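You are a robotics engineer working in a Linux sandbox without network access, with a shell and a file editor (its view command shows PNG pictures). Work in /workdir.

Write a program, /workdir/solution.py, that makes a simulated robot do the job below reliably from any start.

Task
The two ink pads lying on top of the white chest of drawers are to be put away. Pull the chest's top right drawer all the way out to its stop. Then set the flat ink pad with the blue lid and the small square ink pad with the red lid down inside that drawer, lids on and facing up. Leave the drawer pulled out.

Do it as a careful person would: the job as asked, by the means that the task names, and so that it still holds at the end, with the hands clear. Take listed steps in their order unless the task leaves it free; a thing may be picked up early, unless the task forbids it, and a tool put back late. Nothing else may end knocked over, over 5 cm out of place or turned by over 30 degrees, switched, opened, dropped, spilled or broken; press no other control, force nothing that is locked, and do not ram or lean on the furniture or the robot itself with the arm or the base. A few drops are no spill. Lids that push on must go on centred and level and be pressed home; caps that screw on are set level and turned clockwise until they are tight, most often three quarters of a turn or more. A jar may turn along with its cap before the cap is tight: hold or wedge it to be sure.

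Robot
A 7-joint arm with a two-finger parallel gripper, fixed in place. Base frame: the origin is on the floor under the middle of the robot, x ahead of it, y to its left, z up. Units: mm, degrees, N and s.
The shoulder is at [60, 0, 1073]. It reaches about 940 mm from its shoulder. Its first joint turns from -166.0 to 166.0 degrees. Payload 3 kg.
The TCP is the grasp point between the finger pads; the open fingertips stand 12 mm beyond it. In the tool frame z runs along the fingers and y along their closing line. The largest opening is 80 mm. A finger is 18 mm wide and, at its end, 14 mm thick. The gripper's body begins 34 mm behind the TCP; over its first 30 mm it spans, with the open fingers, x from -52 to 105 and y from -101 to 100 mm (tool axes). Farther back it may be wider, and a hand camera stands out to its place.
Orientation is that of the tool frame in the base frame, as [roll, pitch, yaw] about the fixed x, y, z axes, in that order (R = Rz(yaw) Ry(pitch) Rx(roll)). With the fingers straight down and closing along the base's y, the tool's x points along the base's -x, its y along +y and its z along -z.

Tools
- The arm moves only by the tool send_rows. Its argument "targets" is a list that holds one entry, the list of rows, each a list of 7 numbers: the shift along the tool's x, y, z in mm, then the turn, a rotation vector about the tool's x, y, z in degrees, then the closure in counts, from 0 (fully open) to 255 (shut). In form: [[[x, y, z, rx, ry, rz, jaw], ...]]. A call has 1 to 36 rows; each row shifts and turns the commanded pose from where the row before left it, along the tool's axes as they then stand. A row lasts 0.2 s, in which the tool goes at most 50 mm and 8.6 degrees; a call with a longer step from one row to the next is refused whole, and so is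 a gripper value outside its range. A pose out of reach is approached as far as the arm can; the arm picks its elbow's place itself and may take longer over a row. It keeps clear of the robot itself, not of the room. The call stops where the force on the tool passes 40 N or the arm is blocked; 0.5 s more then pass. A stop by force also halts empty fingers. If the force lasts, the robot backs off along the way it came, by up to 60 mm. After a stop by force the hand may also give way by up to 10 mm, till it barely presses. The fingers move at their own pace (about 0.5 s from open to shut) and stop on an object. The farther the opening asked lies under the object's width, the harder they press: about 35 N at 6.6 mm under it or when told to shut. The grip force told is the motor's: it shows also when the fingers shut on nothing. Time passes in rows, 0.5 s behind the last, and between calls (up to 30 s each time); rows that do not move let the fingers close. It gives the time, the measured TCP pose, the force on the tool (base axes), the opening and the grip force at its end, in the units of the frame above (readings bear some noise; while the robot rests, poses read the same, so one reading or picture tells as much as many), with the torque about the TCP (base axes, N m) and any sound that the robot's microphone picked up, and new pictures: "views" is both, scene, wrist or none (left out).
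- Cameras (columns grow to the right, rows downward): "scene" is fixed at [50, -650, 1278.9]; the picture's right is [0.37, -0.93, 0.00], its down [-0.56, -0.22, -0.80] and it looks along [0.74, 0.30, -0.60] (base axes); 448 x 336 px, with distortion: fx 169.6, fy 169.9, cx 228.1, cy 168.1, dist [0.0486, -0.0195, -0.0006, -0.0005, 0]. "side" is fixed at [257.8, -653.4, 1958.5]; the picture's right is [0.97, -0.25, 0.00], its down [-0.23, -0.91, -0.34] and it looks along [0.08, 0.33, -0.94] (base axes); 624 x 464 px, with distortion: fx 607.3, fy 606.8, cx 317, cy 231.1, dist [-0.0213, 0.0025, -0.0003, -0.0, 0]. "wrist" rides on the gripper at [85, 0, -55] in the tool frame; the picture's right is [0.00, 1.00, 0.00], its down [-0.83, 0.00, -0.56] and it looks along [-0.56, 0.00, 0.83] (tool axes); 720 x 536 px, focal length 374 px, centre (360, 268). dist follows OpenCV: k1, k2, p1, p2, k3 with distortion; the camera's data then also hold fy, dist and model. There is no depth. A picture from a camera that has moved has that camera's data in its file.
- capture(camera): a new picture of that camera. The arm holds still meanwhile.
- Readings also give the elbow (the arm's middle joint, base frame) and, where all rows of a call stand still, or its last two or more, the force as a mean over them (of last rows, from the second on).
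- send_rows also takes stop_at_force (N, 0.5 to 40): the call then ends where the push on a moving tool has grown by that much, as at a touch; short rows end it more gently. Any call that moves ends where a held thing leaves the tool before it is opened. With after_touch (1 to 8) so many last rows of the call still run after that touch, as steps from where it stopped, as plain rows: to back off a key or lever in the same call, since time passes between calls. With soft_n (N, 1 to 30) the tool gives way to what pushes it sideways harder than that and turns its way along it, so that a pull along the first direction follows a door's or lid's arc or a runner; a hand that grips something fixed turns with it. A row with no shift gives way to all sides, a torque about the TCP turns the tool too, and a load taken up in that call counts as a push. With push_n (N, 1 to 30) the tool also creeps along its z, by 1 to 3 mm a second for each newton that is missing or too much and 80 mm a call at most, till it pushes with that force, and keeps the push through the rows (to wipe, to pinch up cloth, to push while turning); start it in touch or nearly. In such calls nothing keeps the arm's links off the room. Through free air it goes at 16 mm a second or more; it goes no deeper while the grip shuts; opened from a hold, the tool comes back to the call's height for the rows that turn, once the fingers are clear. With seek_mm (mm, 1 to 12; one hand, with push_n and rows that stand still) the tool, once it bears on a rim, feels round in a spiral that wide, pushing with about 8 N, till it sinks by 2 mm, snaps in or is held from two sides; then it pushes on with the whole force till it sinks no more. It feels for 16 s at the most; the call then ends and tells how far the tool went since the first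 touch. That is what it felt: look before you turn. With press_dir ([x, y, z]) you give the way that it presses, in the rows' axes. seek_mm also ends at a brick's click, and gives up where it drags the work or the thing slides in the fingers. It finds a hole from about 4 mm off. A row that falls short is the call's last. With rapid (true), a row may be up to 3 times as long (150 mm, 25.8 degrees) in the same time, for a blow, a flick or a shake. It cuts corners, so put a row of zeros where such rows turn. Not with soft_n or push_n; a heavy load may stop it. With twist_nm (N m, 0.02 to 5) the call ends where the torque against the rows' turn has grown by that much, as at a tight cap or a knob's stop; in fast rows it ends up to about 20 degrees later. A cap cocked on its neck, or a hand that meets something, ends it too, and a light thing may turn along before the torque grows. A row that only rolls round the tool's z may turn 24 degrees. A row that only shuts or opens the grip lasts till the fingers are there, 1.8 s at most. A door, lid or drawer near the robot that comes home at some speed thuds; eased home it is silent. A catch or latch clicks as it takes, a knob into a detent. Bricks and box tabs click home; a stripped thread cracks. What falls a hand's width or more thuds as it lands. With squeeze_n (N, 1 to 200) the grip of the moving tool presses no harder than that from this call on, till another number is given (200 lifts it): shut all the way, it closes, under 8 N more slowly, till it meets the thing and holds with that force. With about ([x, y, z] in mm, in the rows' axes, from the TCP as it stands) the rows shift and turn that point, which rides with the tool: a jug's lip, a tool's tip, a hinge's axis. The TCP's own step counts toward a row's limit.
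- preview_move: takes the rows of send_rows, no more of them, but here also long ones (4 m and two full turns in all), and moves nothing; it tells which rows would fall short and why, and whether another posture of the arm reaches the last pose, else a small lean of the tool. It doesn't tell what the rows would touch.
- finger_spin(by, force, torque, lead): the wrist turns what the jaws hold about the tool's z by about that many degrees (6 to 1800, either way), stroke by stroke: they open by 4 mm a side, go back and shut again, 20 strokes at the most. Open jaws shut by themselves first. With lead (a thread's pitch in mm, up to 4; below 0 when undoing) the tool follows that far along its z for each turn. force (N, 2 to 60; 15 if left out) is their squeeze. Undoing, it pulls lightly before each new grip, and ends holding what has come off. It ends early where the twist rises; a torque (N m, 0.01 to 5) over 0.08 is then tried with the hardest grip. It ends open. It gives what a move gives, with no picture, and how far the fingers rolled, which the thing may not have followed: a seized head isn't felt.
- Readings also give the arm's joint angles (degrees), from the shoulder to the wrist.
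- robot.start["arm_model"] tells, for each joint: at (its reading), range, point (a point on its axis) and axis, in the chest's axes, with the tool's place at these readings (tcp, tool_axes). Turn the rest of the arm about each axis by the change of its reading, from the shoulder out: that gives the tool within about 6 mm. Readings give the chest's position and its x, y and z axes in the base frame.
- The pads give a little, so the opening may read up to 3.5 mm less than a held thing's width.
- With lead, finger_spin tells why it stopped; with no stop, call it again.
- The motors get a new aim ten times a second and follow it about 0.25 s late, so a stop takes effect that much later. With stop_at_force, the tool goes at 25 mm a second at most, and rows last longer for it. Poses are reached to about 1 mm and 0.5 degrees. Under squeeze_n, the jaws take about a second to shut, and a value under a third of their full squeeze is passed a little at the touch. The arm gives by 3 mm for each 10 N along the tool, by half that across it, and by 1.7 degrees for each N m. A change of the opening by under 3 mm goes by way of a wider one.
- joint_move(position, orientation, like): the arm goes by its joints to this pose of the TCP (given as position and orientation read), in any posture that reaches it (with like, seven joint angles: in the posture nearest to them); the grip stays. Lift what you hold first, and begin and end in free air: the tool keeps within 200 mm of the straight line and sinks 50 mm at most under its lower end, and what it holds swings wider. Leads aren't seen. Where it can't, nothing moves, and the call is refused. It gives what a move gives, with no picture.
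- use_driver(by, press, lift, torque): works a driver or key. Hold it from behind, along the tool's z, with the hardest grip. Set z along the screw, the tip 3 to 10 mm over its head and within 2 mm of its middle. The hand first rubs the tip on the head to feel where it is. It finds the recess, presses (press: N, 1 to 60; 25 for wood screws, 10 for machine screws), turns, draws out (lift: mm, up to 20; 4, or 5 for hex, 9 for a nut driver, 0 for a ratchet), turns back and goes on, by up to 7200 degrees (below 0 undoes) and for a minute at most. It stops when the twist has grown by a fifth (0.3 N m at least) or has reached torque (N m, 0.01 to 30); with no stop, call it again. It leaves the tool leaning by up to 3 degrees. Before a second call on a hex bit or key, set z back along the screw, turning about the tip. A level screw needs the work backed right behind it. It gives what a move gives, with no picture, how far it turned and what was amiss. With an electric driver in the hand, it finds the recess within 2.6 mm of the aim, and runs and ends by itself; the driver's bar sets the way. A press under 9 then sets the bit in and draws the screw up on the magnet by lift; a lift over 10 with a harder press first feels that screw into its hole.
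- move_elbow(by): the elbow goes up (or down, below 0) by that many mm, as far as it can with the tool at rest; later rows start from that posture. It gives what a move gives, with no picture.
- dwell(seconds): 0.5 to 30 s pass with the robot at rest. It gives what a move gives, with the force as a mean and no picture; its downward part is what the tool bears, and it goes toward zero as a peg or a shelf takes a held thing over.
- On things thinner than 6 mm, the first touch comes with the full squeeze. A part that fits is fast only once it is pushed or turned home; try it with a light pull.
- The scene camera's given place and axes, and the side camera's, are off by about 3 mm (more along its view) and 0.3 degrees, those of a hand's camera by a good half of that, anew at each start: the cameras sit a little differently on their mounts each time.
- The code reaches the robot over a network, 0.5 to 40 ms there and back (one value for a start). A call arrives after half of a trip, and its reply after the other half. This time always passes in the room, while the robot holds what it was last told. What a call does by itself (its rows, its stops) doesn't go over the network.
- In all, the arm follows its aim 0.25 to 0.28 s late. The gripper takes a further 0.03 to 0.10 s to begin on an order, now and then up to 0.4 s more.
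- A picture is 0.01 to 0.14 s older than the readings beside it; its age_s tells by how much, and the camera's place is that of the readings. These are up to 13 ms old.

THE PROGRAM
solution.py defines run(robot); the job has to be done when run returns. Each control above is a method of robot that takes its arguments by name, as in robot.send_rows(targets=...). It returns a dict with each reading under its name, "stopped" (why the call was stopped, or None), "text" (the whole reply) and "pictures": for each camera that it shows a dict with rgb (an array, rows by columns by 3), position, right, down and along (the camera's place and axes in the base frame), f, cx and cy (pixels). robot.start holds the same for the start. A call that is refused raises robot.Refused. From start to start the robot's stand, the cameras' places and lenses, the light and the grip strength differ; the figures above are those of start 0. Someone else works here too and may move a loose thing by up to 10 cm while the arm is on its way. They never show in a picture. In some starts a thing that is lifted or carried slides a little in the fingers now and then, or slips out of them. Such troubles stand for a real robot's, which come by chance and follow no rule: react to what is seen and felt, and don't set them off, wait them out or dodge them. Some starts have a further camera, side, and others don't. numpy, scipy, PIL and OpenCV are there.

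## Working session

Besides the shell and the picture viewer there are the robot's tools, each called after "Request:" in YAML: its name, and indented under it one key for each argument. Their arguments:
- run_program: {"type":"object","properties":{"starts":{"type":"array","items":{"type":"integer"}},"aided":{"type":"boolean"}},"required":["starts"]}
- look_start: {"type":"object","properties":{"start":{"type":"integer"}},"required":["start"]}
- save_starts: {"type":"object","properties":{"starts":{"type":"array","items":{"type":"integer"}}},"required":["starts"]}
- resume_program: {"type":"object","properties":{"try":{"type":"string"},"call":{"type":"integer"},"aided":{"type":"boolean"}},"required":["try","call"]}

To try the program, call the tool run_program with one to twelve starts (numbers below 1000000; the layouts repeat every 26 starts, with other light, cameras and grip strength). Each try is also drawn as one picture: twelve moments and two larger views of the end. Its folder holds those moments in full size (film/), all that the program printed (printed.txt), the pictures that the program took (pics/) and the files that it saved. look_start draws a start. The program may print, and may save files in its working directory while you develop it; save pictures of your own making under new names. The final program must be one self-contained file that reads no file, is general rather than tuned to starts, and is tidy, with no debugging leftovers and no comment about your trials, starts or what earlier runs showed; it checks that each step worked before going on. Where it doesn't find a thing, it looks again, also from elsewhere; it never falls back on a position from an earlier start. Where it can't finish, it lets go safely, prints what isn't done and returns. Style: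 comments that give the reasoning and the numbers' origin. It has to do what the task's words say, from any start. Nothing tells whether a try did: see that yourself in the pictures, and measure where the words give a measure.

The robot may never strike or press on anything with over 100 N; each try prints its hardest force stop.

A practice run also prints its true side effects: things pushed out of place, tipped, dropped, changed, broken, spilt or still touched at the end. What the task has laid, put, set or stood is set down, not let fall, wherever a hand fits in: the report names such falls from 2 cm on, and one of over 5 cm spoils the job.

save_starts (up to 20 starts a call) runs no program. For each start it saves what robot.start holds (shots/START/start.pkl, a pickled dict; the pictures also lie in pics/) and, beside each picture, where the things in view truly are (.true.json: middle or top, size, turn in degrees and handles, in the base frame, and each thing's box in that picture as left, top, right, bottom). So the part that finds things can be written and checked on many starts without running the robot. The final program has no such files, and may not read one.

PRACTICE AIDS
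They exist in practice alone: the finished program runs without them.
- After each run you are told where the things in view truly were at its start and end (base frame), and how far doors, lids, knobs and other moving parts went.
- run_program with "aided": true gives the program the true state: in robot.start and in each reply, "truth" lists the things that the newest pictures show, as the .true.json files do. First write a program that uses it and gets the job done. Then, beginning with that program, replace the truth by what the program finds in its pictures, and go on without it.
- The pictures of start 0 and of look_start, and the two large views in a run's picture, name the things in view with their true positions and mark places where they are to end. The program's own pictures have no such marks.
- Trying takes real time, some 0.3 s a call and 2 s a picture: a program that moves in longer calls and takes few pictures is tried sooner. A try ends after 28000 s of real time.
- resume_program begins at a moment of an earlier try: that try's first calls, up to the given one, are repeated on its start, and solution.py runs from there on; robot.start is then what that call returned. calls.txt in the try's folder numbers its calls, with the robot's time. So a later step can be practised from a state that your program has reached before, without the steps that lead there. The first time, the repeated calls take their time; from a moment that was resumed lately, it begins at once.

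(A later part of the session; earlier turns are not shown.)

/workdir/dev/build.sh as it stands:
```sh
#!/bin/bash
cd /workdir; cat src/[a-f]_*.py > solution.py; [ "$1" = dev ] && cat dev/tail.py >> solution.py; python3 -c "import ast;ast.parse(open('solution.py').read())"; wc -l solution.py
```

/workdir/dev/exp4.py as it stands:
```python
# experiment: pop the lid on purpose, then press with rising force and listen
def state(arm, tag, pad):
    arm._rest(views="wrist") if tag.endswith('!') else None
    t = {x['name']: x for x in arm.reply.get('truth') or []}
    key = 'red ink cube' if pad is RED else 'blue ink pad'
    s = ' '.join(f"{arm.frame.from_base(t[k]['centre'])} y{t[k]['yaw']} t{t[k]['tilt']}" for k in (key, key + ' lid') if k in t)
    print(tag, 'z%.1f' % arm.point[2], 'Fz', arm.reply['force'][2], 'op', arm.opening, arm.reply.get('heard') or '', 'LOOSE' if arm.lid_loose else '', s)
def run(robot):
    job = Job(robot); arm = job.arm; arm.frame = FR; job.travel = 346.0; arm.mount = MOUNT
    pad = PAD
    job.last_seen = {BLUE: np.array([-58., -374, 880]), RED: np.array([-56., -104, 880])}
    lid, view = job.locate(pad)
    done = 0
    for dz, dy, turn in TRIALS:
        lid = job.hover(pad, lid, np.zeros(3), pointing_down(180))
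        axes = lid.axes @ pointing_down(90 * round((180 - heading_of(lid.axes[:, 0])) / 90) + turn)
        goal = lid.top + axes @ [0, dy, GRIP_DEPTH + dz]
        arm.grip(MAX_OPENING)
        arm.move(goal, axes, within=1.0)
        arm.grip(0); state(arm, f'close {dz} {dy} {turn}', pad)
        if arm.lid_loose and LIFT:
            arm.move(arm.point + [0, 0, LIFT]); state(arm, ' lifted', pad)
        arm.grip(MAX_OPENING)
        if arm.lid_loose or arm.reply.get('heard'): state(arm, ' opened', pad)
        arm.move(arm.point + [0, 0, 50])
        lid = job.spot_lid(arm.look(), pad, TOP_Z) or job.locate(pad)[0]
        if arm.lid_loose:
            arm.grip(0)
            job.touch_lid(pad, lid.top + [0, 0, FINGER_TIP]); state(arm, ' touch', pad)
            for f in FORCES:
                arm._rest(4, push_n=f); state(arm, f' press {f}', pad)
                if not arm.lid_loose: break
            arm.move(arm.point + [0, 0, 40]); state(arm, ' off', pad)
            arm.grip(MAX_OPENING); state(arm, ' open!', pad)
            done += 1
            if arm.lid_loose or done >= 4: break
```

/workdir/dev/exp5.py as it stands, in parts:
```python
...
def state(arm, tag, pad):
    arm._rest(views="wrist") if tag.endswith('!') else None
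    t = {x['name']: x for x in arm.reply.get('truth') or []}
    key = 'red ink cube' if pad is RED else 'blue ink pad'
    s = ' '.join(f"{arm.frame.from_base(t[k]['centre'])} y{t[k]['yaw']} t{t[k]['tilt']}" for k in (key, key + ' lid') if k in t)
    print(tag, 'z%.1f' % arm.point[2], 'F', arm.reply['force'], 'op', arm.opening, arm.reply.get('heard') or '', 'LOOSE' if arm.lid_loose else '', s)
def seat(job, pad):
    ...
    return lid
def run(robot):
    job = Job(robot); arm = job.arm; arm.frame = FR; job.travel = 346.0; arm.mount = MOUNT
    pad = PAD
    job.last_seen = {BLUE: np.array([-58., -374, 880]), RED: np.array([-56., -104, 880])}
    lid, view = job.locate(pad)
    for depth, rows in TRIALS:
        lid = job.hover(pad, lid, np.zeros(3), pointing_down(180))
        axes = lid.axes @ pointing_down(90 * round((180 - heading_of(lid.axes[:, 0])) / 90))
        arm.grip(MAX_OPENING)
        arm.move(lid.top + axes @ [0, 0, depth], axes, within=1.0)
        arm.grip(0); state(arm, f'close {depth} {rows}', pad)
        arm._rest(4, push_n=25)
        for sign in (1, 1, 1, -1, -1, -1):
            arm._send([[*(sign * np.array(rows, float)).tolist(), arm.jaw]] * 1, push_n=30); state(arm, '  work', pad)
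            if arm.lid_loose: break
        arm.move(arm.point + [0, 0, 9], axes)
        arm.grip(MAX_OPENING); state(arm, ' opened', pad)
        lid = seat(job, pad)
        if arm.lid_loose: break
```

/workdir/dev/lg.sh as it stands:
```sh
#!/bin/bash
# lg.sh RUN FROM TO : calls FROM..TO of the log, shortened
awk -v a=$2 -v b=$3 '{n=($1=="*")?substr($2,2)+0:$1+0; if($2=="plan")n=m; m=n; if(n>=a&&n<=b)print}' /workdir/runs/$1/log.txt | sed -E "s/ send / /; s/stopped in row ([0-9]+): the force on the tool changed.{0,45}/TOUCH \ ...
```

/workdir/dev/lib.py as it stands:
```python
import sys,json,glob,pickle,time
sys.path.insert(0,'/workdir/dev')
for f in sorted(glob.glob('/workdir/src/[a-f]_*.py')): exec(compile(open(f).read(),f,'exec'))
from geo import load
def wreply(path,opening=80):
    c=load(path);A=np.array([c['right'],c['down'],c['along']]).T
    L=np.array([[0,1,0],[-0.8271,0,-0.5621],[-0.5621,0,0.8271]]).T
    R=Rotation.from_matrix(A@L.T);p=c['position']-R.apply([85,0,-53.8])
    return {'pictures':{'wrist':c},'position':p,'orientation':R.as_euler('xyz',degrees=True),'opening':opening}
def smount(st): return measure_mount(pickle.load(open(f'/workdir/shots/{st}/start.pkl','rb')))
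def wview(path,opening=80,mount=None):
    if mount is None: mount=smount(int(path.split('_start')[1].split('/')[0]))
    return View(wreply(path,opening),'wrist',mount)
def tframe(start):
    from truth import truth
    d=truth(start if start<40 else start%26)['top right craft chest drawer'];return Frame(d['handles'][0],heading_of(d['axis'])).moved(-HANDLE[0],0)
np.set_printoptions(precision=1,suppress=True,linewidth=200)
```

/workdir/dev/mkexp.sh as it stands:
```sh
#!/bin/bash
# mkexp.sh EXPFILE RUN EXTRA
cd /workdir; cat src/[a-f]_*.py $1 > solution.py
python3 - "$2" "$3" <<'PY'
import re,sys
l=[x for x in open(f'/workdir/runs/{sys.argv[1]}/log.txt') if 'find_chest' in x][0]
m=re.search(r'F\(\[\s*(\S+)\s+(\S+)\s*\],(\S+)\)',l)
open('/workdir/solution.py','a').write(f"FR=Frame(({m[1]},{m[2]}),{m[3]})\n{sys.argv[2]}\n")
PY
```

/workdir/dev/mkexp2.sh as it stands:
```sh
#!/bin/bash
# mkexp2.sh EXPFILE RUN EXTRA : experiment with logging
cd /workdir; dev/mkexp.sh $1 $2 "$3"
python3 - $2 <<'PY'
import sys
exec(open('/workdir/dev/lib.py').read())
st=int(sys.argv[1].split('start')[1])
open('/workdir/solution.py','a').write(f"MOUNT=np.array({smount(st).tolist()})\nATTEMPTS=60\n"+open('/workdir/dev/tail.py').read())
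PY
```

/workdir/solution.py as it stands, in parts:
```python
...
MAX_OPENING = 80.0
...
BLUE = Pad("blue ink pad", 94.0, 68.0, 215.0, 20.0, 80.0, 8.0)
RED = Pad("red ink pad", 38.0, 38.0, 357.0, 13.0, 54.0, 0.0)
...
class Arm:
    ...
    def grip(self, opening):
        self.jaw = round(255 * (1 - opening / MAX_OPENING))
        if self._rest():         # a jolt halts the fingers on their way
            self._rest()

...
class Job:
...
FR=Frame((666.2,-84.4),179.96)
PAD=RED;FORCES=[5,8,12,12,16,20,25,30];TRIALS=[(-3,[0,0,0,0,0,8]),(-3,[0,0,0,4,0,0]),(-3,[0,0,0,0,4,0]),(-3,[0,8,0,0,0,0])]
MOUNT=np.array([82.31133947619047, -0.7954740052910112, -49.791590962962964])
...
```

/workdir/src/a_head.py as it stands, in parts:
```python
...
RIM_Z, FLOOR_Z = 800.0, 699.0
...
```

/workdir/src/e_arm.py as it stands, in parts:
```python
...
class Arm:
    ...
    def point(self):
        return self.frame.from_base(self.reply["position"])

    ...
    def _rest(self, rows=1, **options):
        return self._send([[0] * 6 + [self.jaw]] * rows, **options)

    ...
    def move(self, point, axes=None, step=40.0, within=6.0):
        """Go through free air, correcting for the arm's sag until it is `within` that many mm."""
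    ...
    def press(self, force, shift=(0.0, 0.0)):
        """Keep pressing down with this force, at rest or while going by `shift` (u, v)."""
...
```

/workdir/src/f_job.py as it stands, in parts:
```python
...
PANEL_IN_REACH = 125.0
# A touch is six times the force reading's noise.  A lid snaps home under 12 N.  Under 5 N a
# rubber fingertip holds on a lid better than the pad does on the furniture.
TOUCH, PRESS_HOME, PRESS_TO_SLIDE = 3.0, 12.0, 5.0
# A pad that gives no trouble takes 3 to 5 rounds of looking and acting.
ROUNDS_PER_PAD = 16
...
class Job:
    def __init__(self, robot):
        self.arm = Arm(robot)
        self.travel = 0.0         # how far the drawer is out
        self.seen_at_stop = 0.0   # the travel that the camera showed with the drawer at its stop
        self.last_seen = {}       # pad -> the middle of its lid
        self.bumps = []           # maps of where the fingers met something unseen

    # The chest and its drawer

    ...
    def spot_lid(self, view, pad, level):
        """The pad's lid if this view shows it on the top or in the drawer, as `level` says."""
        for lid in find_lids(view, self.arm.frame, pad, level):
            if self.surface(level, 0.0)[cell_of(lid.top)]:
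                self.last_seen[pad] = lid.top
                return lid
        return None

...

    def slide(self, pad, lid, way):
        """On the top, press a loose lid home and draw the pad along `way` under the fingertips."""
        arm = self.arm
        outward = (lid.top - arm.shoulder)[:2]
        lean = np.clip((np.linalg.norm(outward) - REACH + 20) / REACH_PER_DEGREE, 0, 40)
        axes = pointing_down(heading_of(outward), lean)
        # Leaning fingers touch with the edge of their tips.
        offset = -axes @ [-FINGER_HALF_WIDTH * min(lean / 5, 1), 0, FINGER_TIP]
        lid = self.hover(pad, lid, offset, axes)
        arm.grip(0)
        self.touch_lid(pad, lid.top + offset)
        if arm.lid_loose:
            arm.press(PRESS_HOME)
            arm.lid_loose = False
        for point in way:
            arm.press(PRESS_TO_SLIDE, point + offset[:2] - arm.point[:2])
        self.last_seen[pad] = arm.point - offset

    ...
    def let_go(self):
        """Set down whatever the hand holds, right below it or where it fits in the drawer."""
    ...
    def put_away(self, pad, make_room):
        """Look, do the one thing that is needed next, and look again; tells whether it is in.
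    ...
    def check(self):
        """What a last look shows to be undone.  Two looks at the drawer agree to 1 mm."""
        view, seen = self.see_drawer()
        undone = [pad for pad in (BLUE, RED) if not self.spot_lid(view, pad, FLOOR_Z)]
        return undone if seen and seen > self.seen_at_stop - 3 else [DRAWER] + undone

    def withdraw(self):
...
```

Request:
resume_program:
  try: "023_start100"
  call: 76
  aided: true

```text
start 100: the program ran to its end; ended at 210 s after 79 calls; force stops 1, the hardest at 40 N; side effects: none; picture: runs/027_start100/film.png
truly, at the start (base frame, mm): top right craft chest drawer middle [827.0, -84.0, 735.0], slid to 0.0 (shut 0.0, open 343.0); blue ink pad middle [722.0, 290.0, 867.0], turned -90.0 degrees; red ink cube middle [720.0, 20.0, 867.0], turned -90.0 degrees; red ink cube lid middle [720.0, 20.0, 874.0], turned -90.0 degrees
truly, at the end (base frame, mm): top right craft chest drawer middle [484.0, -84.0, 735.0], slid to 343.0 (shut 0.0, open 343.0); blue ink pad middle [433.0, -12.0, 707.0], turned 0.0 degrees; top right craft chest drawer inside top [541.0, -84.0, 699.0], turned -90.0 degrees; red ink cube middle [741.0, 19.0, 867.0], turned -89.0 degrees; red ink cube lid middle [741.0, 19.0, 874.0], turned -89.0 degrees; bundle of envelopes middle [810.0, 130.0, 867.0], turned -86.0 degrees; kitchen scale middle [820.0, -130.0, 869.0], turned -87.0 degrees; kitchen scale tare button middle [737.0, -189.0, 879.0], slid to -0.0 (shut 0.0, open 2.0); brown ink pad lid middle [626.0, -22.0, 713.0], turned -90.0 degrees; brown ink pad middle [626.0, -22.0, 707.0], turned -90.0 degrees; art brush middle [980.0, 180.0, 865.0], turned -82.0 degrees; purple ink pad lid middle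 [626.0, -144.0, 713.0], turned -87.0 degrees; tape dispenser middle [1030.0, -70.0, 896.0], turned -85.0 degrees; pink ink pad lid middle [526.0, -22.0, 713.0], turned -87.0 degrees; pink ink pad middle [526.0, -22.0, 707.0], turned -87.0 degrees; top left craft chest drawer middle [827.0, 284.0, 735.0], slid to 0.0 (shut 0.0, open 343.0)
truly, parts that move: top right craft chest drawer slides from 0 (shut) to 343 (open) mm: 0 at the start, 0 to 343 on the way, 343 at the end; kitchen scale tare button slides from 0 (shut) to 2 (open) mm: -0 at the start, -0 to -0 on the way, -0 at the end; top left craft chest drawer slides from 0 (shut) to 343 (open) mm: 0 at the start, 0 to 0 on the way, 0 at the end
[ -65.7 -103.4  867. ] y-92.0 t0 [ -65.7 -103.4  874. ] y-92.0 t1
  work z880.6 F [-3.3, -2.6, 24.4] op 37.2   [ -65.7 -104.4  867. ] y-91.0 t0 [ -65.7 -104.4  874. ] y-91.0 t0
  work z879.7 F [-4.4, -0.9, 26.1] op 37.4   [ -66.7 -104.4  867. ] y-91.0 t0 [ -66.7 -104.4  874. ] y-91.0 t1
 opened z887.9 F [-0.6, 0.5, -0.1] op 80.0   [ -66.7 -104.4  867. ] y-91.0 t0 [ -66.7 -104.4  874. ] y-91.0 t0
 seen z938.8 F [0.8, 0.6, -0.2] op 80.0   [ -66.7 -104.4  867. ] y-91.0 t0 [ -66.7 -104.4  874. ] y-91.0 t0
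close -3 [0, 0, 0, 0, 4, 0] z882.1 F [-0.2, -0.4, -0.3] op 37.1   [ -65.7 -104.4  868. ] y-91.0 t0 [ -65.7 -104.4  874. ] y-91.0 t0
  work z880.9 F [-3.2, -0.7, 27.1] op 37.6   [ -68.7 -105.4  867. ] y-90.0 t0 [ -68.7 -105.4  873. ] y-90.0 t0
  work z880.5 F [-2.7, -0.5, 28.3] op 37.5   [ -69.7 -105.4  867. ] y-90.0 t0 [ -69.7 -105.4  874. ] y-90.0 t0
  work z879.8 F [-3.5, 0.1, 29.5] op 37.5   [ -69.7 -105.4  867. ] y-90.0 t0 [ -69.7 -105.4  874. ] y-90.0 t0
  work z879.1 F [-4.1, 0.0, 27.4] op 37.5   [ -70.7 -105.4  867. ] y-90.0 t0 [ -70.7 -105.4  874. ] y-90.0 t0
  work z878.5 F [-2.2, 0.3, 28.7] op 37.5   [ -70.7 -105.4  867. ] y-90.0 t0 [ -70.7 -105.4  874. ] y-90.0 t0
  work z877.7 F [-2.0, 1.5, 27.5] op 37.5   [ -70.7 -104.4  867. ] y-90.0 t0 [ -70.7 -104.4  874. ] y-90.0 t0
 opened z886.7 F [0.7, 0.2, -0.4] op 80.0   [ -69.7 -104.4  867. ] y-90.0 t0 [ -69.7 -104.4  874. ] y-90.0 t0
 seen z936.8 F [0.3, -0.3, 0.5] op 80.0   [ -69.7 -104.4  867. ] y-90.0 t0 [ -69.7 -104.4  874. ] y-90.0 t0
close -3 [0, 8, 0, 0, 0, 0] z882.7 F [0.4, -0.1, 0.2] op 37.3   [ -69.7 -103.4  868. ] y-90.0 t0 [ -69.7 -103.4  874. ] y-90.0 t0
  work z881.9 F [-0.9, 4.5, 28.0] op 37.3   [-74.7 -99.5 867. ] y-90.0 t0 [-73.7 -99.5 873. ] y-90.0 t0
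  work z882.1 F [-0.9, 3.9, 29.6] op 37.3   [-74.7 -91.5 867. ] y-90.0 t0 [-74.7 -91.5 873. ] y-90.0 t0
  work z882.1 F [-0.3, 2.7, 28.4] op 37.3   [-74.7 -82.5 867. ] y-90.0 t0 [-74.7 -82.5 873. ] y-90.0 t0
  work z881.9 F [0.7, -4.7, 28.6] op 37.3   [-74.7 -84.5 867. ] y-90.0 t0 [-74.7 -84.5 873. ] y-90.0 t0
  work z881.9 F [-0.6, -4.0, 30.3] op 37.3   [-74.7 -93.5 867. ] y-90.0 t0 [-74.7 -93.5 873. ] y-90.0 t0
  work z881.6 F [-0.6, -4.8, 30.4] op 37.3   [ -74.7 -101.5  867. ] y-90.0 t0 [ -74.7 -101.5  873. ] y-90.0 t0
 opened z889.1 F [0.3, -0.3, -0.1] op 79.9   [ -74.7 -103.5  867. ] y-89.0 t0 [ -74.7 -103.5  874. ] y-89.0 t0
 seen z938.8 F [0.1, 0.1, -0.5] op 79.9   [ -74.7 -103.5  867. ] y-89.0 t0 [ -74.7 -103.5  874. ] y-89.0 t0
```

```bash
cd /workdir && python3 - <<'EOF'
s=open('dev/exp5.py').read()
s=s[:s.index('def run(robot)')]+'''def run(robot):
    job = Job(robot); arm = job.arm; arm.frame = FR; job.travel = 346.0; arm.mount = MOUNT
    pad = PAD; arm.jaw = 255
    arm.lid_loose = 'pop' in str(robot.start.get('heard'))
    job.last_seen = {BLUE: np.array([-58., -374, 880]), RED: np.array([-56., -104, 880])}
    state(arm, 'start', pad)
    arm.grip(MAX_OPENING); state(arm, 'opened', pad)
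    seat(job, pad)
'''
open('dev/exp6.py','w').write(s)
EOF
dev/mkexp2.sh dev/exp6.py 009_start5 "PAD=RED;FORCES=[5,8,12,12,16,20,25,30]"; grep -n "^MOUNT\|^FR" solution.py; sed -n 86,90p runs/009_start5/calls.txt
```

```text
37:FRONT_WALL = -46.0                   # u of the box's inner front wall with the drawer shut
1157:FR=Frame((599.9,481.7),224.90)
1159:MOUNT=np.array([84.16971713091922, -0.3483395543175522, -53.84189420612813])
86 159.7 s send_rows
87 160.6 s send_rows
88 163.0 s send_rows
89 164.4 s send_rows
90 165.6 s send_rows
```

Request:
resume_program:
  try: "009_start5"
  call: 89
  aided: true

```text
start 5: the program ran to its end; ended at 178 s after 13 calls; force stops 0; side effects: none; picture: runs/028_start5/film.png
truly, at the start (base frame, mm): top right craft chest drawer middle [715.0, 596.0, 735.0], slid to 0.0 (shut 0.0, open 343.0)
truly, at the end (base frame, mm): top right craft chest drawer middle [472.0, 354.0, 735.0], slid to 343.0 (shut 0.0, open 343.0); blue ink pad middle [385.0, 365.0, 707.0], turned 45.0 degrees; top right craft chest drawer inside top [513.0, 394.0, 699.0], turned -45.0 degrees; red ink cube middle [571.0, 590.0, 867.0], turned -45.0 degrees; red ink cube lid middle [571.0, 590.0, 874.0], turned -45.0 degrees; bundle of envelopes middle [552.0, 735.0, 867.0], turned -41.0 degrees; kitchen scale middle [742.0, 559.0, 869.0], turned -42.0 degrees; kitchen scale tare button middle [726.0, 458.0, 879.0], slid to -0.0 (shut 0.0, open 2.0); brown ink pad lid middle [529.0, 498.0, 713.0], turned -45.0 degrees; purple ink pad lid middle [615.0, 411.0, 713.0], turned -42.0 degrees; pink ink pad lid middle [458.0, 427.0, 713.0], turned -42.0 degrees; art brush middle [636.0, 891.0, 865.0], turned -37.0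 degrees; tape dispenser middle [849.0, 750.0, 896.0], turned -40.0 degrees; orange ink pad lid middle [544.0, 341.0, 713.0], turned -48.0 degrees; top left craft chest drawer middle [455.0, 856.0, 735.0], slid to 0.0 (shut 0.0, open 343.0); blue ink pad lid middle [385.0, 365.0, 713.0], turned 45.0 degrees
truly, parts that move: top right craft chest drawer slides from 0 (shut) to 343 (open) mm: 0 at the start, 0 to 343 on the way, 343 at the end; kitchen scale tare button slides from 0 (shut) to 2 (open) mm: -0 at the start, -0 to -0 on the way, -0 at the end; second right craft chest drawer slides from 0 (shut) to 343 (open) mm: 0 at the start, 0 to 0 on the way, 0 at the end; stamp press lid turns from 0 (shut) to 178 (open) degrees: -0 at the start, -0 to -0 on the way, -0 at the end; top left craft chest drawer slides from 0 (shut) to 343 (open) mm: 0 at the start, 0 to 0 on the way, 0 at the end; third right craft chest drawer slides from 0 (shut) to 343 (open) mm: 0 at the start, 0 to 0 on the way, 0 at the end; second left craft chest drawer slides from 0 (shut) to 343 (open) mm: 0 at the start, 0 to 0 on the way, 0 at the end
start z874.3 F [0.1, -0.7, 0.8] op 37.8 pop LOOSE [ -54.6 -102.8  874. ] y-45.0 t0
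opened z873.2 F [0.1, 1.1, -0.7] op 80.0  LOOSE [-55.3 -96.4 875. ] y-45.0 t0
 seen z922.9 F [0.3, -0.2, 0.2] op 80.0  LOOSE [-54.6 -97.1 867. ] y-45.0 t0 [-55.3 -96.4 875. ] y-45.0 t0
 touch z893.0 F [-0.2, -0.4, 0.0] op 0.2  LOOSE [-56.  -97.1 867. ] y-45.0 t0 [-55.3 -96.4 875. ] y-45.0 t0
 press 5 z892.9 F [1.6, -0.6, 4.3] op 0.2  LOOSE [-56.  -97.1 867. ] y-45.0 t0 [-56.  -97.1 875. ] y-45.0 t0
 press 8 z892.7 F [-0.1, 1.4, 7.4] op 0.2  LOOSE [-56.  -97.1 867. ] y-45.0 t0 [-56.  -97.1 875. ] y-45.0 t0
 press 12 z891.6 F [0.0, 0.6, 9.7] op 0.2 snap  [-56.7 -97.8 867. ] y-45.0 t0 [-56.7 -97.8 874. ] y-45.0 t0
 off z931.2 F [0.3, 1.4, -0.1] op 0.2   [-56.  -97.1 867. ] y-45.0 t0 [-56.  -97.1 874. ] y-45.0 t0
 open! z931.3 F [-0.3, 0.3, 0.9] op 80.0   [-56.  -97.1 867. ] y-45.0 t0 [-56.  -97.1 874. ] y-45.0 t0
```

```bash
cd /workdir && python3 - <<'EOF'
s=open('dev/exp5.py').read()
s=s[:s.index('def run(robot)')]+'''def run(robot):
    job = Job(robot); arm = job.arm; arm.frame = FR; job.travel = 346.0; arm.mount = MOUNT
    pad = PAD; arm.jaw = 255
    arm.lid_loose = 'pop' in str(robot.start.get('heard'))
    job.last_seen = {BLUE: np.array([-58., -374, 880]), RED: np.array([-56., -104, 880])}
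    state(arm, 'start', pad)
    job.let_go(); state(arm, 'let go', pad)
    print(job.put_away(pad, pad is BLUE))
    state(arm, 'end!', pad)
'''
open('dev/exp7.py','w').write(s)
EOF
dev/mkexp2.sh dev/exp7.py 009_start5 "PAD=RED"
```

```text
(no output)
```

Request:
resume_program:
  try: "009_start5"
  call: 89
  aided: true

```text
start 5: the program ran to its end; ended at 246 s after 52 calls; force stops 0; side effects: none; picture: runs/029_start5/film.png
truly, at the start (base frame, mm): top right craft chest drawer middle [715.0, 596.0, 735.0], slid to 0.0 (shut 0.0, open 343.0)
truly, at the end (base frame, mm): top right craft chest drawer middle [472.0, 354.0, 735.0], slid to 343.0 (shut 0.0, open 343.0); blue ink pad middle [385.0, 365.0, 707.0], turned 45.0 degrees; top right craft chest drawer inside top [513.0, 394.0, 699.0], turned -45.0 degrees; red ink cube middle [464.0, 314.0, 707.0], turned -46.0 degrees; red ink cube lid middle [464.0, 314.0, 713.0], turned -45.0 degrees; blue ink pad lid middle [385.0, 365.0, 713.0], turned 45.0 degrees; orange ink pad lid middle [544.0, 341.0, 713.0], turned -48.0 degrees; pink ink pad lid middle [458.0, 427.0, 713.0], turned -42.0 degrees; orange ink pad middle [544.0, 341.0, 707.0], turned -48.0 degrees; pink ink pad middle [458.0, 427.0, 707.0], turned -42.0 degrees; purple ink pad lid middle [615.0, 411.0, 713.0], turned -42.0 degrees; brown ink pad lid middle [529.0, 498.0, 713.0], turned -45.0 degrees; kitchen scale tare button middle [726.0, 458.0, 879.0], slid to -0.0 (shut 0.0, open 2.0); kitchen scale middle [742.0, 559.0, 869.0], turned -42.0 degrees; gift box lid middle [803.0, 152.0, 816.0], turned -39.0 degrees; bundle of envelopes middle [552.0, 735.0, 867.0], turned -41.0 degrees
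truly, parts that move: top right craft chest drawer slides from 0 (shut) to 343 (open) mm: 0 at the start, 0 to 343 on the way, 343 at the end; kitchen scale tare button slides from 0 (shut) to 2 (open) mm: -0 at the start, -0 to -0 on the way, -0 at the end; top left craft chest drawer slides from 0 (shut) to 343 (open) mm: 0 at the start, 0 to 0 on the way, 0 at the end; second right craft chest drawer slides from 0 (shut) to 343 (open) mm: 0 at the start, 0 to 0 on the way, 0 at the end
start z874.3 F [0.1, -0.7, 0.8] op 37.8 pop LOOSE [ -54.6 -102.8  868. ] y-45.0 t1 [ -54.6 -102.8  874. ] y-45.0 t0
let go z874.1 F [0.1, -0.1, 0.2] op 53.5  LOOSE [-55.3 -97.8 867. ] y-45.0 t0 [-54.6 -97.1 875. ] y-45.0 t0
True
end! z929.6 F [0.2, 0.2, -1.0] op 80.1   [214.6  22.9 707. ] y-46.0 t0 [214.6  22.9 713. ] y-45.0 t0
```

```bash
cd /workdir && R=$(ls runs | tail -1); echo $R; dev/lg.sh $R 1 70 "s/ q\[.*e\[[^]]*\]//; s/\[blue[^]]*\]\]//g" | grep -E "push_n|pop|snap|^\*"
```

```text
029_start5
* @2 let_go() -> None
* @6 locate( red) -> (Lid([-54.8 -97.2 880. ],90.6,tilt 0.0) )
* plan -> (180.6 ())
* @8 hover( red Lid([-54.8 -97.2 880. ],90.6,tilt 0.0) [-2.3 -0.2 12.1] ) -> Lid([-53.7 -96.9 880. ],0.3,tilt 0.0)
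* @11 touch_lid( red [-56.1 -97.1 892.1]) -> None
12 4 {'push_n': 12.0} t178.7 p[-55.8 -97.7 891.7] F[0.0, -1.3, 10.9] op 0.0 snap  [red [-56. -97.1 867. ]] [red lid [-55.3 -97.8 874. ]] 
* @12 slide( red Lid([-54.8 -97.2 880. ],90.6,tilt 0.0) ()) -> None
* @12 fetch( red Lid([-54.8 -97.2 880. ],90.6,tilt 0.0) 1) -> None
* @17 locate( red) -> (Lid([-55.2 -98. 880. ],90.6,tilt 0.0) )
* plan -> (180.6 ())
* @20 see_drawer() -> ( 343.8)
* @20 choose_spot( red 1) -> [214. 24.]
* @22 hover( red Lid([-55.2 -98. 880. ],90.6,tilt 0.0) [-0. -0. 0.] ) -> Lid([-55.1 -97.6 880. ],0.8,tilt 0.0)
* @27 pick( red Lid([-55.2 -98. 880. ],90.6,tilt 0.0) 180.6) -> None
* @29 slippage( red) -> [0. 0.]
* @35 slippage( red) -> [0. 0.]
* @37 carry( red [214. 24.]) -> None
* @37 fetch( red Lid([-55.2 -98. 880. ],90.6,tilt 0.0) 1) -> None
* @41 locate( red) -> (Lid([216.1 23.6 719. ],-0.5,tilt 0.0) )
* @45 touch_lid( red [216.1 23.6 731. ]) -> None
46 4 {'push_n': 12.0} t239.8 p[214.7 23.9 730.8] F[-0.3, -2.2, 12.3] op 0.1  [red [213.2 22.9 706. ]] [red lid [213.9 23.6 713. ]] 
* @46 press_home( red Lid([216.1 23.6 719. ],-0.5,tilt 0.0) 0.0) -> None
* @51 locate( red) -> (Lid([215.2 22.8 719. ],89.8,tilt 0.0) )
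* @51 put_away( red False) -> True
```

```bash
cd /workdir && python3 - <<'EOF'
p='src/f_job.py'; s=open(p).read()
def rep(a,b):
    global s
    assert s.count(a)==1,(a,s.count(a))
    s=s.replace(a,b)
rep('''# A touch is six times the force reading's noise.  A lid snaps home under 12 N.  Under 5 N a
# rubber fingertip holds on a lid better than the pad does on the furniture.
TOUCH, PRESS_HOME, PRESS_TO_SLIDE = 3.0, 12.0, 5.0
''','''# A touch is six times the force reading's noise.  Under 5 N a rubber fingertip holds on a lid
# better than the pad does on the furniture.
TOUCH, PRESS_TO_SLIDE = 3.0, 5.0
# A lid takes about 10 N to snap home: twice that is pressed, and thrice if it will not go.
PRESS_HOME = (20.0, 30.0)
''')
rep('''        self.bumps = []           # maps of where the fingers met something unseen
''','''        self.bumps = []           # maps of where the fingers met something unseen
        self.unlatched = set()    # pads whose lid came loose and was pressed in vain
''')
rep('''    def slide(self, pad, lid, way):
''','''    def seat_lid(self, pad):
        """Press on the lid under the fingertip.  One that has popped must be heard to snap."""
        arm = self.arm
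        arm.lid_loose |= pad in self.unlatched
        for force in PRESS_HOME:
            arm.press(force)
            if not arm.lid_loose:
                self.unlatched.discard(pad)
                return
        # The next grip may centre the lid on its pad, so the job goes on.
        print(f"The lid of the {pad.name} was not heard to snap home.")
        self.unlatched.add(pad)
        arm.lid_loose = False

    def slide(self, pad, lid, way):
''')
rep('''        if arm.lid_loose:
            arm.press(PRESS_HOME)
            arm.lid_loose = False
''','''        if arm.lid_loose:
            self.seat_lid(pad)
''')
rep('''        arm.press(PRESS_HOME)
        arm.lid_loose = False
        if shift:''','''        self.seat_lid(pad)
        if shift:''')
rep('''        undone = [pad for pad in (BLUE, RED) if not self.spot_lid(view, pad, FLOOR_Z)]
''','''        undone = [pad for pad in (BLUE, RED)
                  if pad in self.unlatched or not self.spot_lid(view, pad, FLOOR_Z)]
''')
open(p,'w').write(s)
EOF
dev/mkexp2.sh dev/exp7.py 009_start5 "PAD=RED"
```

```text
(no output)
```

Request:
resume_program:
  try: "009_start5"
  call: 89
  aided: true

```text
start 5: the program ran to its end; ended at 250 s after 56 calls; force stops 0; side effects: none; picture: runs/030_start5/film.png
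truly, at the start (base frame, mm): top right craft chest drawer middle [715.0, 596.0, 735.0], slid to 0.0 (shut 0.0, open 343.0)
truly, at the end (base frame, mm): top right craft chest drawer middle [472.0, 354.0, 735.0], slid to 342.9 (shut 0.0, open 343.0); blue ink pad middle [385.0, 365.0, 707.0], turned 45.0 degrees; top right craft chest drawer inside top [513.0, 394.0, 699.0], turned -45.0 degrees; red ink cube middle [469.0, 316.0, 707.0], turned -45.0 degrees; red ink cube lid middle [469.0, 316.0, 713.0], turned -45.0 degrees; orange ink pad lid middle [544.0, 341.0, 713.0], turned -48.0 degrees; pink ink pad lid middle [458.0, 427.0, 713.0], turned -42.0 degrees; blue ink pad lid middle [385.0, 365.0, 713.0], turned 45.0 degrees; orange ink pad middle [544.0, 341.0, 707.0], turned -48.0 degrees; pink ink pad middle [458.0, 427.0, 707.0], turned -42.0 degrees; purple ink pad lid middle [615.0, 411.0, 713.0], turned -42.0 degrees; brown ink pad lid middle [529.0, 498.0, 713.0], turned -45.0 degrees; kitchen scale tare button middle [726.0, 458.0, 879.0], slid to -0.0 (shut 0.0, open 2.0); kitchen scale middle [742.0, 559.0, 869.0], turned -42.0 degrees; bundle of envelopes middle [552.0, 735.0, 867.0], turned -41.0 degrees; gift box lid middle [803.0, 152.0, 816.0], turned -39.0 degrees
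truly, parts that move: top right craft chest drawer slides from 0 (shut) to 343 (open) mm: 0 at the start, 0 to 343 on the way, 342.9 at the end; kitchen scale tare button slides from 0 (shut) to 2 (open) mm: -0 at the start, -0 to -0 on the way, -0 at the end; top left craft chest drawer slides from 0 (shut) to 343 (open) mm: 0 at the start, 0 to 0 on the way, 0 at the end; second right craft chest drawer slides from 0 (shut) to 343 (open) mm: 0 at the start, 0 to 0 on the way, 0 at the end
start z874.3 F [0.1, -0.7, 0.8] op 37.8 pop LOOSE [ -54.6 -102.8  868. ] y-45.0 t1 [ -54.6 -102.8  874. ] y-45.0 t0
let go z874.1 F [0.1, -0.1, 0.2] op 53.5  LOOSE [-55.3 -97.8 867. ] y-45.0 t0 [-54.6 -97.1 875. ] y-45.0 t0
True
end! z929.3 F [0.2, 0.3, -0.5] op 80.1   [209.7  25.  707. ] y-45.0 t0 [209.7  25.  713. ] y-45.0 t0
```

```bash
cd /workdir && R=$(ls runs | tail -1); echo $R; dev/lg.sh $R 1 70 "s/ q\[.*e\[[^]]*\]//; s/\[blue[^]]*\]\]//g" | grep -B2 -A2 -E "push_n|pop|snap"
python3 - <<'EOF'
s=open('dev/exp5.py').read()
s=s[:s.index('def run(robot)')]+'''def run(robot):
    job = Job(robot); arm = job.arm; arm.frame = FR; job.travel = 346.0; arm.mount = MOUNT
    pad = PAD; arm.jaw = 255
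    arm.lid_loose = 'pop' in str(robot.start.get('heard'))
    job.last_seen = {BLUE: np.array([-58., -374, 880]), RED: np.array([-56., -104, 880])}
    state(arm, 'start!', pad)
    z = arm.point[2]
    arm.move(arm.point + [0, 0, 4]); arm._rest(10); state(arm, 'lifted', pad)
    arm.grip(MAX_OPENING); state(arm, 'opened', pad)
    seat(job, pad)
'''
open('dev/exp8.py','w').write(s)
EOF
dev/mkexp2.sh dev/exp8.py 020_start30 "PAD=BLUE;FORCES=[5,8,12,12,16,20,25,30]"
```

```text
030_start5
11 7 {'stop_at_force': 3.0} t177.3 p[-55.6 -97.3 893.5] F[-1.0, 0.4, 0.6] op 0.0 TOUCH 6  [red [-55.3 -97.8 867. ]] [red lid [-54.6 -97.1 875. ]] 
* @11 touch_lid( red [-55.6 -97.1 892.1]) -> None
12 4 {'push_n': 20.0} t178.7 p[-56.8 -97.6 891.5] F[-1.0, -1.6, 18.0] op 0.0 snap  [red [-56. -97.1 867. ]] [red lid [-56. -97.1 874. ]] 
* @12 seat_lid( red) -> None
* @12 slide( red Lid([-54.8 -97.2 880. ],90.6,tilt 0.0) ()) -> None
--
48 19 {'stop_at_force': 3.0} t241.2 p[212.7 24.7 731.2] F[-0.1, 0.1, 1.2] op 0.2 TOUCH 19 blue [234.6 -69. 707. ]] [red [211.1 25. 707. ]] [red lid [211.1 25. 713. ]] 
* @48 touch_lid( red [213.3 24.9 731. ]) -> None
49 4 {'push_n': 20.0} t242.5 p[211.1 25.1 731. ] F[-1.1, -1.4, 18.2] op 0.2  [red [209.7 25. 706. ]] [red lid [209.7 25. 713. ]] 
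* @49 seat_lid( red) -> None
* @49 press_home( red Lid([213.3 24.9 719. ],-0.0,tilt 0.0) 0.0) -> None
```

Request:
resume_program:
  try: "020_start30"
  call: 50
  aided: true

```text
start 30: the program ran to its end; ended at 107 s after 6 calls; force stops 0; side effects: none; picture: runs/031_start30/film.png
truly, at the start (base frame, mm): top right craft chest drawer middle [490.0, -680.0, 735.0], slid to 0.0 (shut 0.0, open 343.0); blue ink pad middle [681.0, -341.0, 867.0], turned -135.0 degrees; red ink cube middle [488.0, -530.0, 867.0], turned -135.0 degrees; red ink cube lid middle [488.0, -530.0, 874.0], turned -135.0 degrees; blue ink pad lid middle [681.0, -341.0, 874.0], turned -135.0 degrees
truly, at the end (base frame, mm): top right craft chest drawer middle [248.0, -437.0, 735.0], slid to 343.0 (shut 0.0, open 343.0); blue ink pad middle [681.0, -341.0, 867.0], turned -133.0 degrees; top right craft chest drawer inside top [288.0, -477.0, 699.0], turned -135.0 degrees; red ink cube middle [488.0, -530.0, 867.0], turned -135.0 degrees; blue ink pad lid middle [681.0, -341.0, 874.0], turned -133.0 degrees; sponge middle [799.0, -332.0, 876.0]; bundle of envelopes middle [629.0, -516.0, 867.0], turned -131.0 degrees; top left craft chest drawer middle [750.0, -419.0, 735.0], slid to 0.0 (shut 0.0, open 343.0); red ink cube lid middle [488.0, -530.0, 874.0], turned -135.0 degrees; art brush middle [785.0, -601.0, 865.0], turned -127.0 degrees; spray bottle middle [962.0, -467.0, 995.0], turned -115.0 degrees; brown ink pad lid middle [392.0, -493.0, 713.0], turned -135.0 degrees; second left craft chest drawer middle [750.0, -419.0, 557.0], slid to 0.0 (shut 0.0, open 343.0); brown ink pad middle [392.0, -493.0, 707.0], turned -135.0 degrees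; pink ink pad lid middle [321.0, -423.0, 713.0], turned -132.0 degrees; kitchen scale middle [453.0, -707.0, 869.0], turned -132.0 degrees
truly, parts that move: top right craft chest drawer slides from 0 (shut) to 343 (open) mm: 0 at the start, 0 to 343 on the way, 343 at the end; kitchen scale tare button slides from 0 (shut) to 2 (open) mm: -0 at the start, -0 to -0 on the way, -0 at the end; second right craft chest drawer slides from 0 (shut) to 343 (open) mm: 0 at the start, 0 to 0 on the way, 0 at the end; top left craft chest drawer slides from 0 (shut) to 343 (open) mm: 0 at the start, 0 to 0 on the way, 0 at the end; third right craft chest drawer slides from 0 (shut) to 343 (open) mm: 0 at the start, 0 to 0 on the way, 0 at the end; second left craft chest drawer slides from 0 (shut) to 343 (open) mm: 0 at the start, 0 to 0 on the way, 0 at the end
start! z873.5 F [-0.3, 0.0, 0.0] op 67.6   [ -55.3 -374.2  867. ] y-135.0 t0 [ -55.3 -374.2  874. ] y-135.0 t0
lifted z878.4 F [0.2, 0.3, -1.5] op 67.6   [ -55.3 -374.2  872. ] y-135.0 t0 [ -55.3 -374.2  879. ] y-135.0 t0
opened z878.4 F [0.3, -0.1, -0.7] op 79.8   [ -55.3 -374.2  867. ] y-135.0 t0 [ -55.3 -374.2  874. ] y-135.0 t0
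 seen z928.5 F [1.3, 0.2, 0.3] op 79.8   [ -55.3 -374.2  867. ] y-133.0 t0 [ -55.3 -374.2  874. ] y-133.0 t0
```

```bash
cd /workdir && dev/lg.sh 020_start30 40 50 "s/ q\[.*e\[[^]]*\]//; s/\[red[^]]*\]\]//g"; sed -i 's/^def state(arm, tag, pad):/def measure_mount(reply): return None\ndef state(arm, tag, pad):/' dev/exp4.py && sed -i "s/        arm.grip(0); state(arm, f'close {dz} {dy} {turn}', pad)/        arm.grip(0)\n        if arm.lid_loose: state(arm, f'close {dz} {dy} {turn}', pad)/; s/arm.move(arm.point + \[0, 0, LIFT\]); state/arm.move(arm.point + [0, 0, LIFT]); arm._rest(10); state/; s/axes @ \[0, dy, GRIP_DEPTH + dz\]/axes @ [pad.offset, dy, GRIP_DEPTH + dz]/" dev/exp4.py && dev/mkexp2.sh dev/exp4.py 020_start30 "PAD=BLUE;LIFT=4;FORCES=[5,8,12,12,16,20,25,30];TRIALS=[(dz,dy,t) for dz in (0,-0.7,0.7,-1.4,-0.3) for dy,t in ((0,0),(2,0),(-2,0),(0,2),(0,-2),(3,1),(-3,-1))]"
```

```text
40 28 t84.5 p[ 213.3 1. 1040.5] F[-0.1, -0.1, -0.1] op 80.1 [blue [ -55.3 -374.2 867. ]]  
41 1 look t85.3 p[ 213. 0.8 1040.4] F[0.2, -0.4, -0.4] op 80.1 [blue [ -55.3 -374.2 867. ]]  
* @41 see_drawer() -> ( 345.0)
* @41 choose_spot( blu -1) -> [236. -24.]
42 13 t88.8 p[ -56.6 -364.8 926.2] F[-0.2, -0.1, -0.3] op 80.1 [blue [ -55.3 -374.2 867. ]]  [blue lid [ -55.3 -374.2 874. ]] 
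43 1 look t89.5 p[ -55.7 -364.6 925.7] F[-0.3, -0.2, 0.1] op 80.1 [blue [ -55.3 -374.2 867. ]]  [blue lid [ -55.3 -374.2 874. ]] 
* @43 hover( blu Lid([ -54.5 -373.9 880. ],90.4,tilt 0.0) [-0.1 8. 0. ] ) -> Lid([ -54.8 -375.8 880. ],90.2,tilt 0.0)
44 1 t90.5 p[ -55.7 -364.6 925.8] F[1.0, 0.1, -0.3] op 80.1 [blue [ -55.3 -374.2 867. ]]  [blue lid [ -55.3 -374.2 874. ]] 
45 2 t91.5 p[ -55.7 -367.7 897.6] F[0.3, -0.3, -0.1] op 80.1 [blue [ -55.3 -374.2 867. ]]  [blue lid [ -55.3 -374.2 874. ]] 
46 1 t92.2 p[ -54.4 -368.6 898.8] F[-1.4, -0.8, 0.0] op 80.1 [blue [ -55.3 -374.2 867. ]]  [blue lid [ -55.3 -374.2 874. ]] 
47 1 t93.1 p[ -54.9 -367.5 899.8] F[-0.3, 0.4, 0.0] op 80.1 [blue [ -55.3 -374.2 867. ]]  [blue lid [ -55.3 -374.2 874. ]] 
48 11 {'stop_at_force': 3.0} t96.0 p[ -55.3 -368.1 872.3] F[-0.2, 0.7, 0.0] op 80.1 TOUCH 11 blue [ -55.3 -374.2 867. ]]  [blue lid [ -55.3 -374.2 874. ]] 
49 1 t96.7 p[ -55.3 -368.1 873.8] F[0.0, 0.1, -0.5] op 80.1 [blue [ -55.3 -374.2 867. ]]  [blue lid [ -55.3 -374.2 874. ]] 
50 1 t98.2 p[ -55.4 -367.9 874.1] F[-0.6, -0.8, 0.4] op 68.0 pop [blue [ -55.3 -374.2 867. ]]  [blue lid [ -55.3 -374.2 874. ]] 
* @50 pick( blu Lid([ -54.5 -373.9 880. ],90.4,tilt 0.0) 90.4) !! the lid of the blue ink pad came loose in the grip
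* @50 fetch( blu Lid([ -54.5 -373.9 880. ],90.4,tilt 0.0) -1) !! the lid of the blue ink pad came loose in the grip
```

Request:
resume_program:
  try: "020_start30"
  call: 38
  aided: true

```text
start 30: the program crashed; ended at 85 s after 7 calls; force stops 1, the hardest at 40 N; side effects: ink blue/cap is still touched; picture: runs/032_start30/film.png
truly, at the start (base frame, mm): top right craft chest drawer middle [490.0, -680.0, 735.0], slid to 0.0 (shut 0.0, open 343.0); blue ink pad middle [681.0, -341.0, 867.0], turned -135.0 degrees; red ink cube middle [488.0, -530.0, 867.0], turned -135.0 degrees; red ink cube lid middle [488.0, -530.0, 874.0], turned -135.0 degrees; blue ink pad lid middle [681.0, -341.0, 874.0], turned -135.0 degrees
truly, at the end (base frame, mm): top right craft chest drawer middle [248.0, -437.0, 735.0], slid to 343.0 (shut 0.0, open 343.0); blue ink pad middle [682.0, -341.0, 867.0], turned -135.0 degrees; top right craft chest drawer inside top [288.0, -477.0, 699.0], turned -135.0 degrees; red ink cube middle [488.0, -530.0, 867.0], turned -135.0 degrees; blue ink pad lid middle [682.0, -341.0, 874.0], turned -135.0 degrees; sponge middle [799.0, -332.0, 876.0]; bundle of envelopes middle [629.0, -516.0, 867.0], turned -131.0 degrees; top left craft chest drawer middle [750.0, -419.0, 735.0], slid to 0.0 (shut 0.0, open 343.0); red ink cube lid middle [488.0, -530.0, 874.0], turned -135.0 degrees; art brush middle [785.0, -601.0, 865.0], turned -127.0 degrees; spray bottle middle [962.0, -467.0, 995.0], turned -115.0 degrees; second left craft chest drawer middle [750.0, -419.0, 557.0], slid to 0.0 (shut 0.0, open 343.0); brown ink pad lid middle [392.0, -493.0, 713.0], turned -135.0 degrees; brown ink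 pad middle [392.0, -493.0, 707.0], turned -135.0 degrees; pink ink pad lid middle [321.0, -423.0, 713.0], turned -132.0 degrees; kitchen scale middle [453.0, -707.0, 869.0], turned -132.0 degrees
truly, parts that move: top right craft chest drawer slides from 0 (shut) to 343 (open) mm: 0 at the start, 0 to 343 on the way, 343 at the end; kitchen scale tare button slides from 0 (shut) to 2 (open) mm: -0 at the start, -0 to -0 on the way, -0 at the end; second right craft chest drawer slides from 0 (shut) to 343 (open) mm: 0 at the start, 0 to 0 on the way, 0 at the end; top left craft chest drawer slides from 0 (shut) to 343 (open) mm: 0 at the start, 0 to 0 on the way, 0 at the end; third right craft chest drawer slides from 0 (shut) to 343 (open) mm: 0 at the start, 0 to 0 on the way, 0 at the end; second left craft chest drawer slides from 0 (shut) to 343 (open) mm: 0 at the start, 0 to 0 on the way, 0 at the end
Traceback (most recent call last):
  File "solution.py", line 1237, in run
    try: _run(_Spy(robot))
         ~~~~^^^^^^^^^^^^^
  File "solution.py", line 1162, in run
    arm.move(goal, axes, within=1.0)
    ~~~~~~~~^^^^^^^^^^^^^^^^^^^^^^^^
  File "solution.py", line 596, in move
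    raise Failure(f"a move was stopped: {stopped}")
<run_path>.Failure: a move was stopped: stopped in row 2: the force on the tool passed its limit at 40 N (the readings are from after the stop); the commanded pose is now the measured one
```

```bash
cd /workdir && sed -i "s/pointing_down(180))/pointing_down(H))/; s/round((180 - /round((H - /" dev/exp4.py && dev/mkexp2.sh dev/exp4.py 020_start30 "H=90;PAD=BLUE;LIFT=4;FORCES=[5,8,12,12,16,20,25,30];TRIALS=[(dz,dy,t) for dz in (0,-0.7,0.7,-1.4,-0.3) for dy,t in ((0,0),(2,0),(-2,0),(0,2),(0,-2),(1,1),(-1,-1))]"
```

```text
(no output)
```

Request:
resume_program:
  try: "020_start30"
  call: 38
  aided: true

```text
start 30: the program crashed; ended at 232 s after 163 calls; force stops 1, the hardest at 40 N; side effects: none; picture: runs/033_start30/film.png
truly, at the start (base frame, mm): top right craft chest drawer middle [490.0, -680.0, 735.0], slid to 0.0 (shut 0.0, open 343.0); blue ink pad middle [681.0, -341.0, 867.0], turned -135.0 degrees; red ink cube middle [488.0, -530.0, 867.0], turned -135.0 degrees; red ink cube lid middle [488.0, -530.0, 874.0], turned -135.0 degrees; blue ink pad lid middle [681.0, -341.0, 874.0], turned -135.0 degrees
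truly, at the end (base frame, mm): top right craft chest drawer middle [248.0, -437.0, 735.0], slid to 343.0 (shut 0.0, open 343.0); blue ink pad middle [678.0, -336.0, 867.0], turned -136.0 degrees; top right craft chest drawer inside top [288.0, -477.0, 699.0], turned -135.0 degrees; red ink cube middle [488.0, -530.0, 867.0], turned -135.0 degrees; blue ink pad lid middle [678.0, -336.0, 875.0], turned -136.0 degrees; sponge middle [799.0, -332.0, 876.0]; top left craft chest drawer middle [750.0, -419.0, 735.0], slid to 0.0 (shut 0.0, open 343.0); bundle of envelopes middle [629.0, -516.0, 867.0], turned -131.0 degrees; red ink cube lid middle [488.0, -530.0, 874.0], turned -135.0 degrees; art brush middle [785.0, -601.0, 865.0], turned -127.0 degrees; spray bottle middle [962.0, -467.0, 995.0], turned -115.0 degrees; second left craft chest drawer middle [750.0, -419.0, 557.0], slid to 0.0 (shut 0.0, open 343.0); brown ink pad lid middle [392.0, -493.0, 713.0], turned -135.0 degrees; brown ink pad middle [392.0, -493.0, 707.0], turned -135.0 degrees; pink ink pad lid middle [321.0, -423.0, 713.0], turned -132.0 degrees; kitchen scale middle [453.0, -707.0, 869.0], turned -132.0 degrees
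truly, parts that move: top right craft chest drawer slides from 0 (shut) to 343 (open) mm: 0 at the start, 0 to 343 on the way, 343 at the end; top left craft chest drawer slides from 0 (shut) to 343 (open) mm: 0 at the start, 0 to 0 on the way, 0 at the end; second left craft chest drawer slides from 0 (shut) to 343 (open) mm: 0 at the start, 0 to 0 on the way, 0 at the end
close -0.7 -2 0 z875.1 Fz 0.3 op 67.6 pop LOOSE [ -51.  -374.2  867. ] y-136.0 t0 [ -51.  -374.2  874. ] y-136.0 t0
 lifted z877.7 Fz 0.1 op 67.6  LOOSE [ -51.  -375.6  870. ] y-136.0 t0 [ -51.  -375.6  877. ] y-136.0 t0
 opened z877.7 Fz 0.2 op 80.2  LOOSE [ -51.  -375.6  867. ] y-136.0 t0 [ -51.  -375.6  875. ] y-136.0 t0
 touch z893.3 Fz 0.7 op 0.0 snap  [ -51.  -375.6  867. ] y-136.0 t0 [ -51.  -375.6  875. ] y-136.0 t0
 press 5 z893.3 Fz 6.2 op 0.0   [ -50.3 -376.3  867. ] y-136.0 t0 [ -50.3 -376.3  875. ] y-136.0 t0
 off z931.5 Fz 0.3 op 0.0   [ -49.6 -375.6  867. ] y-136.0 t0 [ -49.6 -375.6  875. ] y-136.0 t0
 open! z931.5 Fz 0.5 op 79.8   [ -49.6 -375.6  867. ] y-136.0 t0 [ -49.6 -375.6  875. ] y-136.0 t0
Traceback (most recent call last):
  File "solution.py", line 1237, in run
    try: _run(_Spy(robot))
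         ~~~~^^^^^^^^^^^^^
  File "solution.py", line 1162, in run
    arm.move(goal, axes, within=1.0)
    ~~~~~~~~^^^^^^^^^^^^^^^^^^^^^^^^
  File "solution.py", line 596, in move
    raise Failure(f"a move was stopped: {stopped}")
<run_path>.Failure: a move was stopped: stopped in row 2: the force on the tool passed its limit at 40 N (the readings are from after the stop); the commanded pose is now the measured one
```

```bash
cd /workdir && dev/build.sh && cp solution.py dev/final_034.py && awk 'length>100' solution.py; python3 -m pyflakes solution.py 2>/dev/null; diff dev/final_021.py solution.py
```

```text
1141 solution.py
651,653c651,655
< # A touch is six times the force reading's noise.  A lid snaps home under 12 N.  Under 5 N a
< # rubber fingertip holds on a lid better than the pad does on the furniture.
< TOUCH, PRESS_HOME, PRESS_TO_SLIDE = 3.0, 12.0, 5.0
---
> # A touch is six times the force reading's noise.  Under 5 N a rubber fingertip holds on a lid
> # better than the pad does on the furniture.
> TOUCH, PRESS_TO_SLIDE = 3.0, 5.0
> # A lid takes about 10 N to snap home: twice that is pressed, and thrice if it will not go.
> PRESS_HOME = (20.0, 30.0)
673a676
>         self.unlatched = set()    # pads whose lid came loose and was pressed in vain
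932a936,949
>     def seat_lid(self, pad):
>         """Press on the lid under the fingertip.  One that has popped must be heard to snap."""
>         arm = self.arm
>         arm.lid_loose |= pad in self.unlatched
>         for force in PRESS_HOME:
>             arm.press(force)
>             if not arm.lid_loose:
>                 self.unlatched.discard(pad)
>                 return
>         # The next grip may centre the lid on its pad, so the job goes on.
>         print(f"The lid of the {pad.name} was not heard to snap home.")
>         self.unlatched.add(pad)
>         arm.lid_loose = False
> 
945,946c962
<             arm.press(PRESS_HOME)
<             arm.lid_loose = False
---
>             self.seat_lid(pad)
1035,1036c1051
<         arm.press(PRESS_HOME)
<         arm.lid_loose = False
---
>         self.seat_lid(pad)
1092c1107,1108
<         undone = [pad for pad in (BLUE, RED) if not self.spot_lid(view, pad, FLOOR_Z)]
---
>         undone = [pad for pad in (BLUE, RED)
>                   if pad in self.unlatched or not self.spot_lid(view, pad, FLOOR_Z)]
```

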